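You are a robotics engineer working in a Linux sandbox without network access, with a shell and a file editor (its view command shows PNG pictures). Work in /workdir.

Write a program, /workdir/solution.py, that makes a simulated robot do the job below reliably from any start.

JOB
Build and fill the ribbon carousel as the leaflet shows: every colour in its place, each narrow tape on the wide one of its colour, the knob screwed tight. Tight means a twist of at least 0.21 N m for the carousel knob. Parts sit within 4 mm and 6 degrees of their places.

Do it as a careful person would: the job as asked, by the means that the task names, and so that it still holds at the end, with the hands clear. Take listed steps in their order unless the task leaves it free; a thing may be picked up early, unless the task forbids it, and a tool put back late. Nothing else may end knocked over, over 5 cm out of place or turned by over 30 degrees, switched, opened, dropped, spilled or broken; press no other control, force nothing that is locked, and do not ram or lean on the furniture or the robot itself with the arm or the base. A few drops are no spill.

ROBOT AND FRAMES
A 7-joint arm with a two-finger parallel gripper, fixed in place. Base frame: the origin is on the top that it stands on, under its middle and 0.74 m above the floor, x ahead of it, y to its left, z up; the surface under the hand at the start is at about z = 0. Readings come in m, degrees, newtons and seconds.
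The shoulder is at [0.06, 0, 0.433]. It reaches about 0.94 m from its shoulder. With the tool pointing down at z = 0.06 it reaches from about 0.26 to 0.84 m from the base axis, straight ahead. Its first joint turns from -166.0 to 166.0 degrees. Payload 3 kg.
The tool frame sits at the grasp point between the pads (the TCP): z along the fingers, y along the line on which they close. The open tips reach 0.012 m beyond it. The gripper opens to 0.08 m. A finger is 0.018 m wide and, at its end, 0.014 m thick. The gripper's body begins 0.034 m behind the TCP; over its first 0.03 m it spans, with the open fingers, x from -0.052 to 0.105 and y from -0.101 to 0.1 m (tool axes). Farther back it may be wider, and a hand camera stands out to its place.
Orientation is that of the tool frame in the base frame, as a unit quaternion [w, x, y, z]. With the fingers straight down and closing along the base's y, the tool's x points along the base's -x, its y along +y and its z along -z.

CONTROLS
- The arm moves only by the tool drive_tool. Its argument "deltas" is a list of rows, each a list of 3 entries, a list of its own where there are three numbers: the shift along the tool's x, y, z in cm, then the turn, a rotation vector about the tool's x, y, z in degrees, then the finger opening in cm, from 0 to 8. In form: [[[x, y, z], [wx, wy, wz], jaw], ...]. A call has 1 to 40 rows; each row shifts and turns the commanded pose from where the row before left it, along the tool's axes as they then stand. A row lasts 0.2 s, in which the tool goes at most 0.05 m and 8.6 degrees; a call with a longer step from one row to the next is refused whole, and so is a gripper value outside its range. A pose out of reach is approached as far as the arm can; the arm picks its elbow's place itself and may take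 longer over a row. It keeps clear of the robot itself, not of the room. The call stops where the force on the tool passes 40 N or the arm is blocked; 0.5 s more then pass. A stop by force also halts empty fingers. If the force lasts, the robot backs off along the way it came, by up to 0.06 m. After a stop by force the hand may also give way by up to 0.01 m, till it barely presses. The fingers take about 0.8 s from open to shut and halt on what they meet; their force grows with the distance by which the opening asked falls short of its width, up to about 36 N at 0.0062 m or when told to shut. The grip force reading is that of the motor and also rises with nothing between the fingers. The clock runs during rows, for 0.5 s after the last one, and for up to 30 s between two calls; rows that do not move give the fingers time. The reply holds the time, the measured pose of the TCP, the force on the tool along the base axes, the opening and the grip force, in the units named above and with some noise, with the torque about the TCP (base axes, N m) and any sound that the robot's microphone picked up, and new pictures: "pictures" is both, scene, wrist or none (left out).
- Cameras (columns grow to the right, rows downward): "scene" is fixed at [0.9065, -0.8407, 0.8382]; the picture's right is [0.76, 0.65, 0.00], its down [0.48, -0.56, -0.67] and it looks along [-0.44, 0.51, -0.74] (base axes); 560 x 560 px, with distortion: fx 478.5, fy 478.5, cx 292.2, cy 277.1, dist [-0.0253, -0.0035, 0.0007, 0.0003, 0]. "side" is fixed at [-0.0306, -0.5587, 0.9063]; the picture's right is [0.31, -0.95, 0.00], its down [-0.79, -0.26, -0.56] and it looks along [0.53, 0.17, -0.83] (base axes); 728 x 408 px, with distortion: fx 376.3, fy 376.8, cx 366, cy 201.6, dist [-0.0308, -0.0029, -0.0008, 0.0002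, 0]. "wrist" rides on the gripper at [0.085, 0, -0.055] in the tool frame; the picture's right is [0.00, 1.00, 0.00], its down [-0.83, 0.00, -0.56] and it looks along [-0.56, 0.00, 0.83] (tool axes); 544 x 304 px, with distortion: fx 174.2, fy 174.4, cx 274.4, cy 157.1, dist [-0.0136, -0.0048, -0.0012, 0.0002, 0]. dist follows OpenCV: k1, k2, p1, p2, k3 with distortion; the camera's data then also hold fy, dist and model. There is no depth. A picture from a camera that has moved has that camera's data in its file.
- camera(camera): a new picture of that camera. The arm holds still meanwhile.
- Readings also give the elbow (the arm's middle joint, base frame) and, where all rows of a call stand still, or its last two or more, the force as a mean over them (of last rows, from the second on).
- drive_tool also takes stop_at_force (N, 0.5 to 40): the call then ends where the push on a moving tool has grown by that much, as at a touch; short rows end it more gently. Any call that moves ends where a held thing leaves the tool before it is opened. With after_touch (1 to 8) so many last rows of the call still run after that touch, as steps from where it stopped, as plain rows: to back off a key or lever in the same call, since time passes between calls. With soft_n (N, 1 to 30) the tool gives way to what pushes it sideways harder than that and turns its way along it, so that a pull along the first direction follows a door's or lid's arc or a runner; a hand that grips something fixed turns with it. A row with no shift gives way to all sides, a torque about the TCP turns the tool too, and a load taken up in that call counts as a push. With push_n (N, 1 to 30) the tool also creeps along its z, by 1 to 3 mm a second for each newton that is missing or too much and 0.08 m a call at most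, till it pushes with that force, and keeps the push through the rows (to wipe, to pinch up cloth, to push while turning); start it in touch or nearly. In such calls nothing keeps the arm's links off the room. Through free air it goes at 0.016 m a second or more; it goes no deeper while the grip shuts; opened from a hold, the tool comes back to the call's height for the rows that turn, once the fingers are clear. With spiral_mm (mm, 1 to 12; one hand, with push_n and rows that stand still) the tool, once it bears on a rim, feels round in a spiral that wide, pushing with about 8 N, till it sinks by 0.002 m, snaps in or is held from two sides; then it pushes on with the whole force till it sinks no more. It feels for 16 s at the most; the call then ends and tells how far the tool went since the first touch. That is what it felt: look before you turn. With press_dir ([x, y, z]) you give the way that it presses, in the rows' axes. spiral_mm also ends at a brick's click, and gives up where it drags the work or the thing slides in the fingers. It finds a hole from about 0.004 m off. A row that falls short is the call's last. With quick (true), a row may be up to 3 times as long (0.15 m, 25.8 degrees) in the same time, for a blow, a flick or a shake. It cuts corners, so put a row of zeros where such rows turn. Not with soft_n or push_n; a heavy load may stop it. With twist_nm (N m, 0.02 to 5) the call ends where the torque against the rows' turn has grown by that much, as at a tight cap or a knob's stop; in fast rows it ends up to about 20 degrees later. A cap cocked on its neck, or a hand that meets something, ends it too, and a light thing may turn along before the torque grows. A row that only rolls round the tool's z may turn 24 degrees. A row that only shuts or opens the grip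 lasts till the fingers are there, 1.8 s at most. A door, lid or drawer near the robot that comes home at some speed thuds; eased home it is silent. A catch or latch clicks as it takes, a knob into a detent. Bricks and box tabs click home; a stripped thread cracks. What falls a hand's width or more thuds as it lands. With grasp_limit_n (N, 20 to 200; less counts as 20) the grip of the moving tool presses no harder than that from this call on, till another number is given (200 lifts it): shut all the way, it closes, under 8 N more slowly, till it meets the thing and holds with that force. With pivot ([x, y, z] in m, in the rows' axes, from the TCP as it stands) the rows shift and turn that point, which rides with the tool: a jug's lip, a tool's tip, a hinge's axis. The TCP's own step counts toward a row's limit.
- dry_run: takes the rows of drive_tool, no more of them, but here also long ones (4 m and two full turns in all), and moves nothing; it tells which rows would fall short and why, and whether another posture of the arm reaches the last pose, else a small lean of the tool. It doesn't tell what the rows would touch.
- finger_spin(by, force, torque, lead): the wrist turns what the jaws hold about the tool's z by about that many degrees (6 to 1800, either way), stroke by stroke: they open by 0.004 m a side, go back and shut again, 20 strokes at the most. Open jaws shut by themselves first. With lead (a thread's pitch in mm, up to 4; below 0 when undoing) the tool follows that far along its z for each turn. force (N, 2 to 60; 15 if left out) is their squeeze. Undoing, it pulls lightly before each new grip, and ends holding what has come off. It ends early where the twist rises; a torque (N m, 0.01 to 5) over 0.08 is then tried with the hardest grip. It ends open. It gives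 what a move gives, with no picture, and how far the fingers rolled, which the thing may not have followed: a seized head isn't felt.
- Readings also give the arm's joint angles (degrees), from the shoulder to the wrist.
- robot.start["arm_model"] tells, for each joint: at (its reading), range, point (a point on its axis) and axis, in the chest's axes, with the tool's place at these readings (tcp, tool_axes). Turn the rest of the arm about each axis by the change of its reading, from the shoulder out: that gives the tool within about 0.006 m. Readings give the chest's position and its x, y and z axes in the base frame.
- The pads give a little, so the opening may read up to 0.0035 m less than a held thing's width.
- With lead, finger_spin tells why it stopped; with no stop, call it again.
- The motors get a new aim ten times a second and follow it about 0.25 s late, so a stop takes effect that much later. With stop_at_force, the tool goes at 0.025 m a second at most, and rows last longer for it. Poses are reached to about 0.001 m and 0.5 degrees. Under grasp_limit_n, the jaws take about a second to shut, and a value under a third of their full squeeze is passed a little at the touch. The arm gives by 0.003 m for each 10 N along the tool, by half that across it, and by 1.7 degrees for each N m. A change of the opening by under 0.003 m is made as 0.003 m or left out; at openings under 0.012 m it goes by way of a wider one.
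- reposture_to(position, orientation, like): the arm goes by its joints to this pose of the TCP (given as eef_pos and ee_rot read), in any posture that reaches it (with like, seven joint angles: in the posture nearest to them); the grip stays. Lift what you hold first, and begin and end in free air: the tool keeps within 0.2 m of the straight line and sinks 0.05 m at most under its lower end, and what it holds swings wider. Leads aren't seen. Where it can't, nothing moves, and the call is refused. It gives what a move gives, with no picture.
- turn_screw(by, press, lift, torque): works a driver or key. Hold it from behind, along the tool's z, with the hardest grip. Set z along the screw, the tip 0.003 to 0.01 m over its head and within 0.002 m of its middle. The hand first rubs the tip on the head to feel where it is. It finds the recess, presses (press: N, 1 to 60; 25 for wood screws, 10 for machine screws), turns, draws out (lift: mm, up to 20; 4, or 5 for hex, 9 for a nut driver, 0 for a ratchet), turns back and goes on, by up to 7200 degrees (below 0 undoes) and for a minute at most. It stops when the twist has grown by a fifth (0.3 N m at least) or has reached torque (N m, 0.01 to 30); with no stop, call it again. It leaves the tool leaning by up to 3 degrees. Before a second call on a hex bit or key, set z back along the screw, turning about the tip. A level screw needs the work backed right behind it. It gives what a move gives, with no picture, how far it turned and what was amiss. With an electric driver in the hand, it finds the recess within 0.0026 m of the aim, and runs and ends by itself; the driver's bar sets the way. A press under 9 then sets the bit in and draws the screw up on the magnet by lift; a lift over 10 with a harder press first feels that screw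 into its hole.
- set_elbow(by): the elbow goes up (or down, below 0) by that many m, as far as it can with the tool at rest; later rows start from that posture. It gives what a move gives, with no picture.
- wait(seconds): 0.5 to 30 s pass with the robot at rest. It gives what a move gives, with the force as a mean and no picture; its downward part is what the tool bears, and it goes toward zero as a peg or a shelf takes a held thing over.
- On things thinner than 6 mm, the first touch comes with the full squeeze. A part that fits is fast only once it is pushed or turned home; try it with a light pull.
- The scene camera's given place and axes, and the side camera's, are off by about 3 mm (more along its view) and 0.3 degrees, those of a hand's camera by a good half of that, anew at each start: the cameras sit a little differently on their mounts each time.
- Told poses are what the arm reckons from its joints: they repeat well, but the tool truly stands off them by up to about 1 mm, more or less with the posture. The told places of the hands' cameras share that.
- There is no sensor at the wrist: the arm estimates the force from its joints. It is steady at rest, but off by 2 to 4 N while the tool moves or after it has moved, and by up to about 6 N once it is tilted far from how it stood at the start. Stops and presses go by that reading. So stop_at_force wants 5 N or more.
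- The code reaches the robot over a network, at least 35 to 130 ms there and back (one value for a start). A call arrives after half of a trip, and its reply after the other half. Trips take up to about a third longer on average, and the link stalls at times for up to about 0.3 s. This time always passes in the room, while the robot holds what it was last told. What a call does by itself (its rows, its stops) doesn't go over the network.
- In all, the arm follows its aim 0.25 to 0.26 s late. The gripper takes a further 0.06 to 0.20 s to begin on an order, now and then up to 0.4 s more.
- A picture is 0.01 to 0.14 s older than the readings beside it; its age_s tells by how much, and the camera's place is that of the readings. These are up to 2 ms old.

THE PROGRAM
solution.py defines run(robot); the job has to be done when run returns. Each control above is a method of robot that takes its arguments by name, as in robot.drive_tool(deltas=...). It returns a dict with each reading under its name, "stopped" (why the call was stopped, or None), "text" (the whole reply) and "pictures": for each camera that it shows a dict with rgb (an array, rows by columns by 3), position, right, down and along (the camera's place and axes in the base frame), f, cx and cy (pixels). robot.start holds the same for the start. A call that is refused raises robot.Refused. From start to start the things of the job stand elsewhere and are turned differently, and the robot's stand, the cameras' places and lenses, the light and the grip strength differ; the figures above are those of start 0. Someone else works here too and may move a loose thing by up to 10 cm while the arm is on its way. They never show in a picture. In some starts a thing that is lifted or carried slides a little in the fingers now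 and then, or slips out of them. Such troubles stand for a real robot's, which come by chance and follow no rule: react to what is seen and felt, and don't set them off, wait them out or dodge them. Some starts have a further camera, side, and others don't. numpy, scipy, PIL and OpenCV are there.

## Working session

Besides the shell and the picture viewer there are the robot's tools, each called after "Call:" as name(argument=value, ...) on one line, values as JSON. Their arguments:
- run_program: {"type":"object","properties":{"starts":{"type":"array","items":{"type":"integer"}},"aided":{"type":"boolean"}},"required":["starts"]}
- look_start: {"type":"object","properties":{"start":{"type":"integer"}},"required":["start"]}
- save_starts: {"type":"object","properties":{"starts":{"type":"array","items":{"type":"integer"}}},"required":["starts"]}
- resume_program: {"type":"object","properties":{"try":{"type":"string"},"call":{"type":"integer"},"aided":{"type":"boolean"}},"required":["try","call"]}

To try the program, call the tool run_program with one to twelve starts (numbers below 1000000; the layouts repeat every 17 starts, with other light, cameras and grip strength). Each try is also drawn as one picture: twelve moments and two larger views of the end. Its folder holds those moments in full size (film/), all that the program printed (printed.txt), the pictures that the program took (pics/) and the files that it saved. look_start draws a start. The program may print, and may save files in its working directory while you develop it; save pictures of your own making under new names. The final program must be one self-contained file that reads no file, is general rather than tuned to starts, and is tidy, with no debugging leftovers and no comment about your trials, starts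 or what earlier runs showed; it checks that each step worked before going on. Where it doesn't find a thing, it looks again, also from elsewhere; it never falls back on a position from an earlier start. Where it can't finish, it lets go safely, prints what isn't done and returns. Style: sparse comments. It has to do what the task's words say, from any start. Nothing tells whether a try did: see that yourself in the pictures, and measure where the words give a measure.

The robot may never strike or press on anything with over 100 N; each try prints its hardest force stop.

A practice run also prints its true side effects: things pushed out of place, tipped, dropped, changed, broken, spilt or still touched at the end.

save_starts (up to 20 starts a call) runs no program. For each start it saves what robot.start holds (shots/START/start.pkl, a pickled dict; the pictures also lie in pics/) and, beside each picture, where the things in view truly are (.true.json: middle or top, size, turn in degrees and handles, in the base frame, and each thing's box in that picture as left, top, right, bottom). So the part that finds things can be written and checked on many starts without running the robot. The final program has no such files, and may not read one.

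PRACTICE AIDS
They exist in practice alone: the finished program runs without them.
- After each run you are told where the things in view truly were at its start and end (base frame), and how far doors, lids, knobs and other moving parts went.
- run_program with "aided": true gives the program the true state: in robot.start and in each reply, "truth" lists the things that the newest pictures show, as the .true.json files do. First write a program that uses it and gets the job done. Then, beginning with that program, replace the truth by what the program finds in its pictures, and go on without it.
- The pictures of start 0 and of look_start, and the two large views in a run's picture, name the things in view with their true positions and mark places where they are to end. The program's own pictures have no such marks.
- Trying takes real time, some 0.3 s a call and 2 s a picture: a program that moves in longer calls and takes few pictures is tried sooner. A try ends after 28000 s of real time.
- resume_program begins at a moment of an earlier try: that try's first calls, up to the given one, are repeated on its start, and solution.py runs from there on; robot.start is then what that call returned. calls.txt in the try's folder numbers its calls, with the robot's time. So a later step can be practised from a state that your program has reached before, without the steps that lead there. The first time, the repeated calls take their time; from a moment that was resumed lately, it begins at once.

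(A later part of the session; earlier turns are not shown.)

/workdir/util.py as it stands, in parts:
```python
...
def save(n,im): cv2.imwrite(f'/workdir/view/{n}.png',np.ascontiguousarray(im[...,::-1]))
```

```bash
cd /workdir; ls runs/048_start107 runs/048_start107/film; ls runs/048_start107/pics | tail -4; python3 - <<'E'
from PIL import Image, ImageDraw
import glob,json,numpy as np
tiles=[]
for s in range(107,119):
    f=sorted(glob.glob(f'runs/048_start{s}/pics/*_wrist.png'))[-1]
    im=Image.open(f).convert('RGB').crop((152,64,392,304)).resize((360,360),Image.BICUBIC)
    a=np.array(im).astype(float); a=np.clip(a*220/np.percentile(a,99),0,255); im=Image.fromarray(np.uint8(a))
    ImageDraw.Draw(im).text((4,4),str(s),fill=(255,255,0)); tiles.append(im)
o=Image.new('RGB',(360*4,360*3))
for i,t in enumerate(tiles): o.paste(t,(360*(i%4),360*(i//4)))
o.save('view/b.png')
E
```

```text
runs/048_start107:
calls.txt
film
film.png
pics
printed.txt
solution.py

runs/048_start107/film:
00_0s.png
01_54s.png
02_77s.png
03_115s.png
04_145s.png
05_180s.png
06_245s.png
07_307s.png
08_385s.png
09_477s.png
10_592s.png
11_792s.png
397_wrist.json
397_wrist.png
409_wrist.json
409_wrist.png
```

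View /workdir/view/b.png

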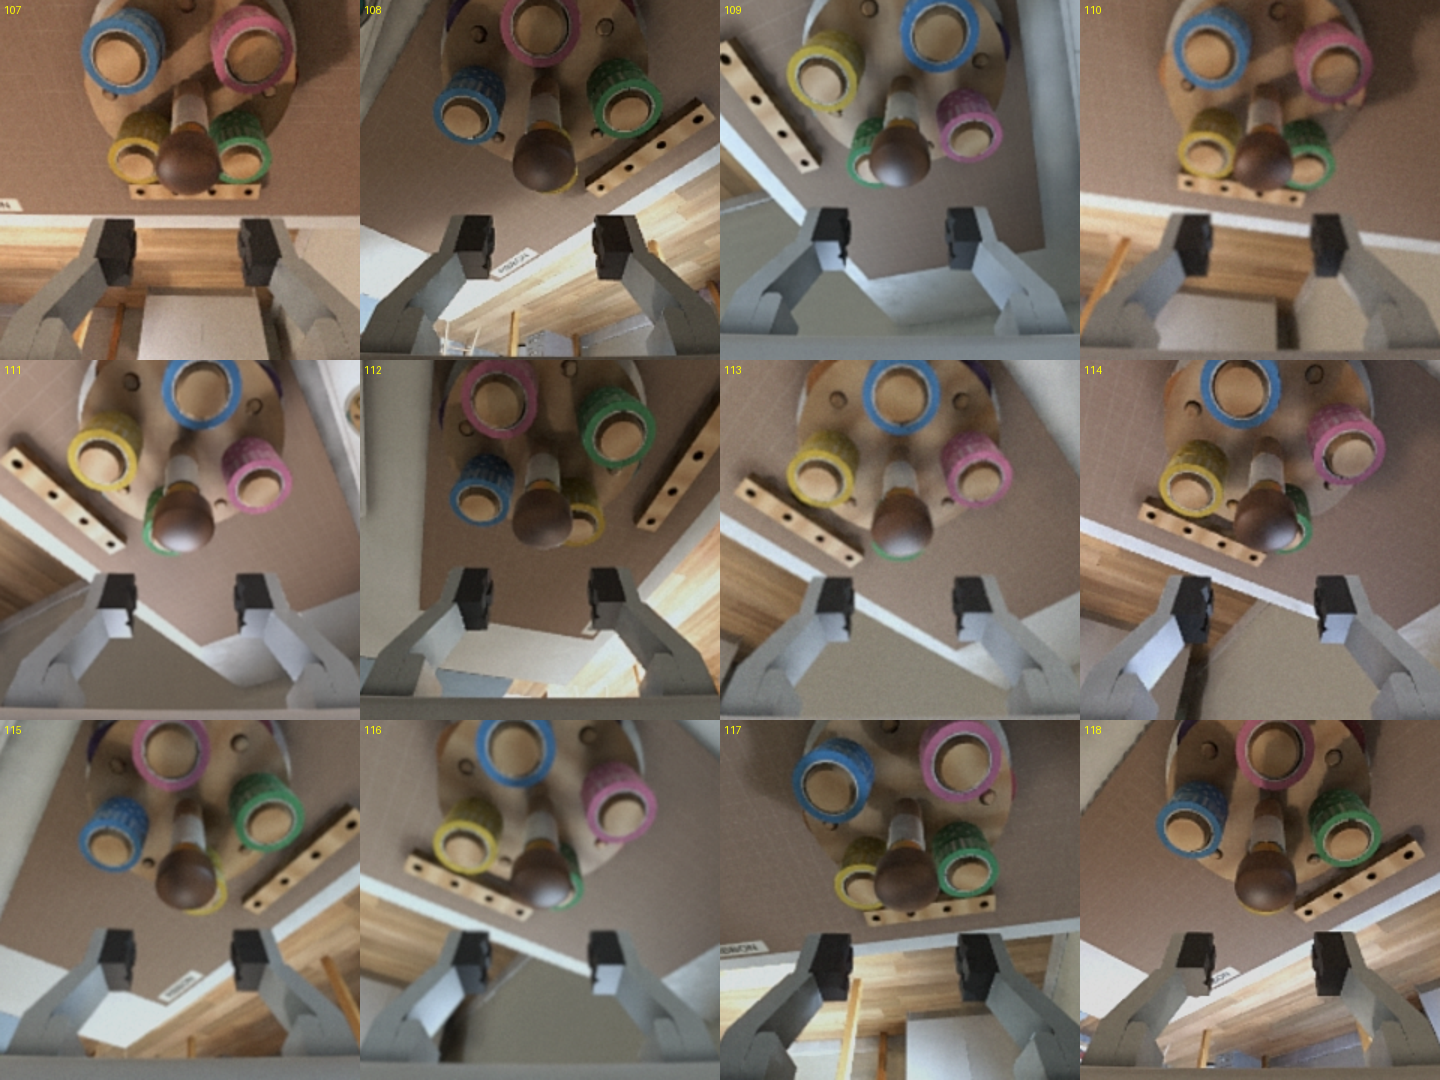

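View /workdir/runs/048_start111/film.png

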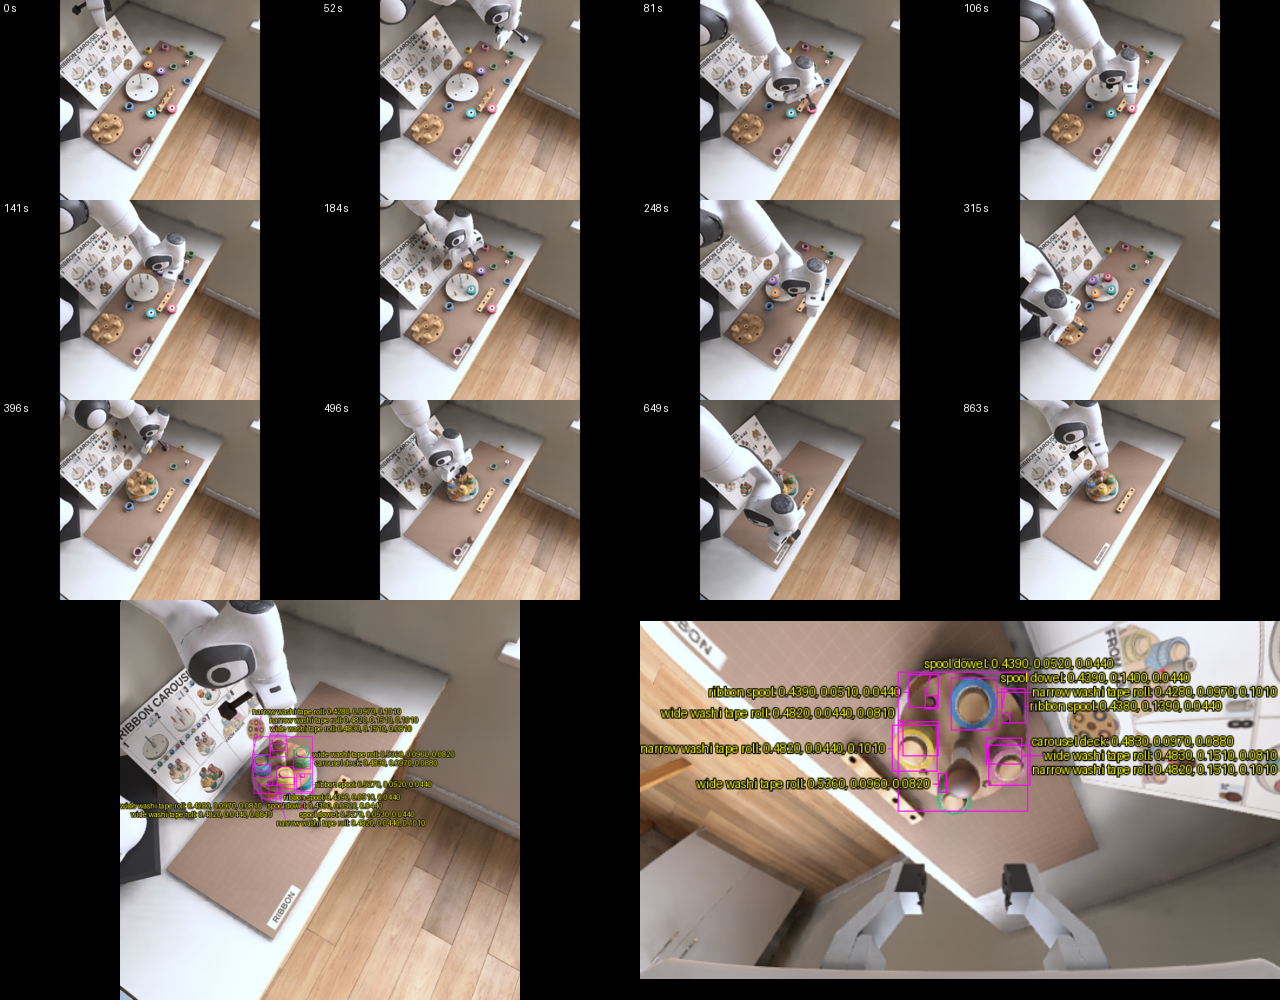

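```bash
cd /workdir && python3 - <<'E'
from PIL import Image, ImageDraw
import glob,numpy as np
tiles=[]
for s in range(107,119):
    f=sorted(glob.glob(f'runs/048_start{s}/film/11_*.png'))[-1]
    im=Image.open(f).convert('RGB'); a=np.array(im); cols=np.nonzero(a.max((0,2))>8)[0]
    im=im.crop((cols[0],0,cols[-1],400)); w=im.size[0]
    im=im.crop((w//2-150,50,w//2+150,350)).resize((390,390),Image.BICUBIC)
    ImageDraw.Draw(im).text((4,4),str(s),fill=(255,255,0)); tiles.append(im)
o=Image.new('RGB',(390*4,390*3))
for i,t in enumerate(tiles): o.paste(t,(390*(i%4),390*(i//4)))
o.save('view/b.png')
E
cmp solution.py final/sol_048.py && cmp solution.py runs/048_start118/solution.py && echo same; grep -n "#" solution.py | cut -c1-170; grep -n -i -E "start [0-9]|trial|earlier|debug|truth" solution.py
```

```text
same
27:# ---------------------------------------------------------------- geometry
104:# ---------------------------------------------------------------- shapes
245:# ---------------------------------------------------------------- seeing
247:# hue, its tolerance, least saturation
335:                # The mat has nearly the same hue, but less yellow in it.
343:                # Brown is redder and darker than what lies around it.
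429:            # Only its lit top looks white; its dark mouth tells it from the white table.
553:# ---------------------------------------------------------------- the kit
924:# ---------------------------------------------------------------- the arm
1091:# ---------------------------------------------------------------- planning
1093:# Boxes of the hand for y >= 0, in mm of the tool frame; the finger's count from its pad.
1100:# Balls that fill the arm's links, in mm: along a joint's axis, along the next one's, radius.
1104:# What the arm keeps clear of: the carousel before its deck is on, and after.
1110:# What it costs to stand a part on the mat before it can be mounted, and to lay it elsewhere first.
1228:                # The pads must reach past a lying part's axis, else they squeeze it out.
1232:                    # Seen along the rack, the dowels hide each other.
1445:# ---------------------------------------------------------------- the job
1713:            # The knob was taken on its rod and may be on its thread, so it was not lifted.
1763:        # The thread only catches while the knob bears on it.
1782:        # The arm recoils from a twist stop, so the last stroke has none: there the limited grip slips instead.
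1345:            trial = copy.copy(part)
1346:            trial.pose = target
1348:            again = plan and self.grasp(trial)
```

View /workdir/view/b.png

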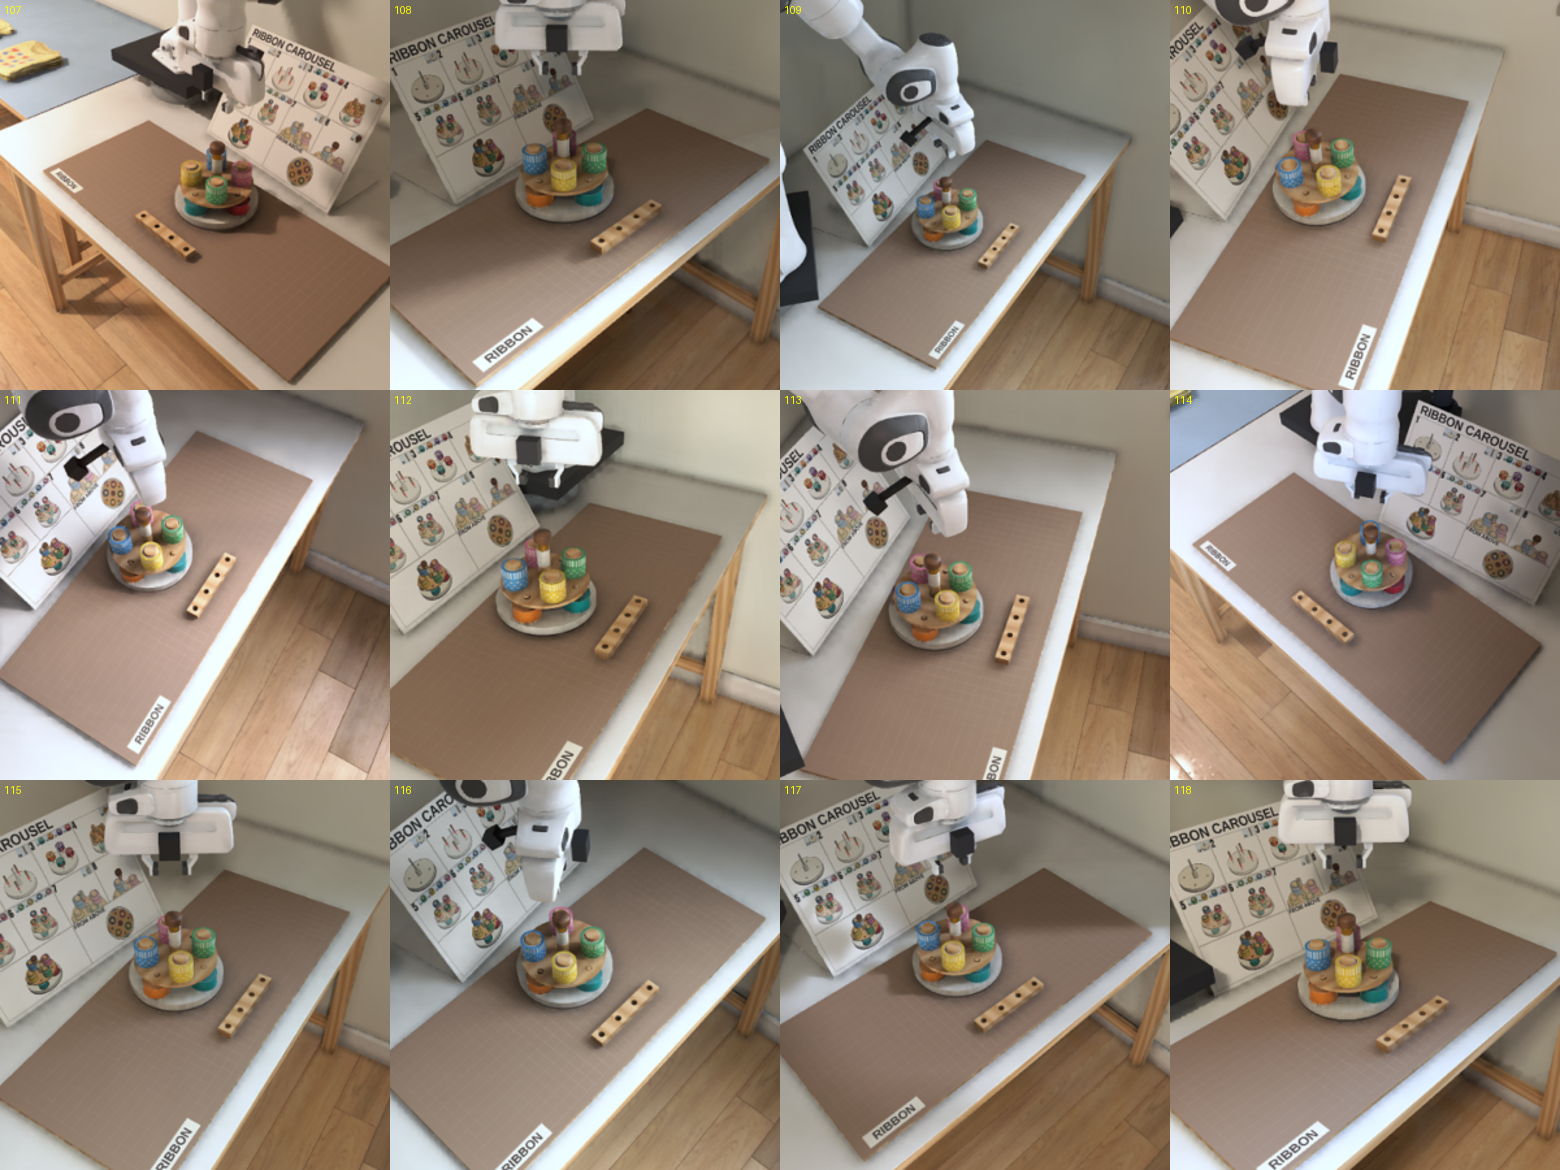

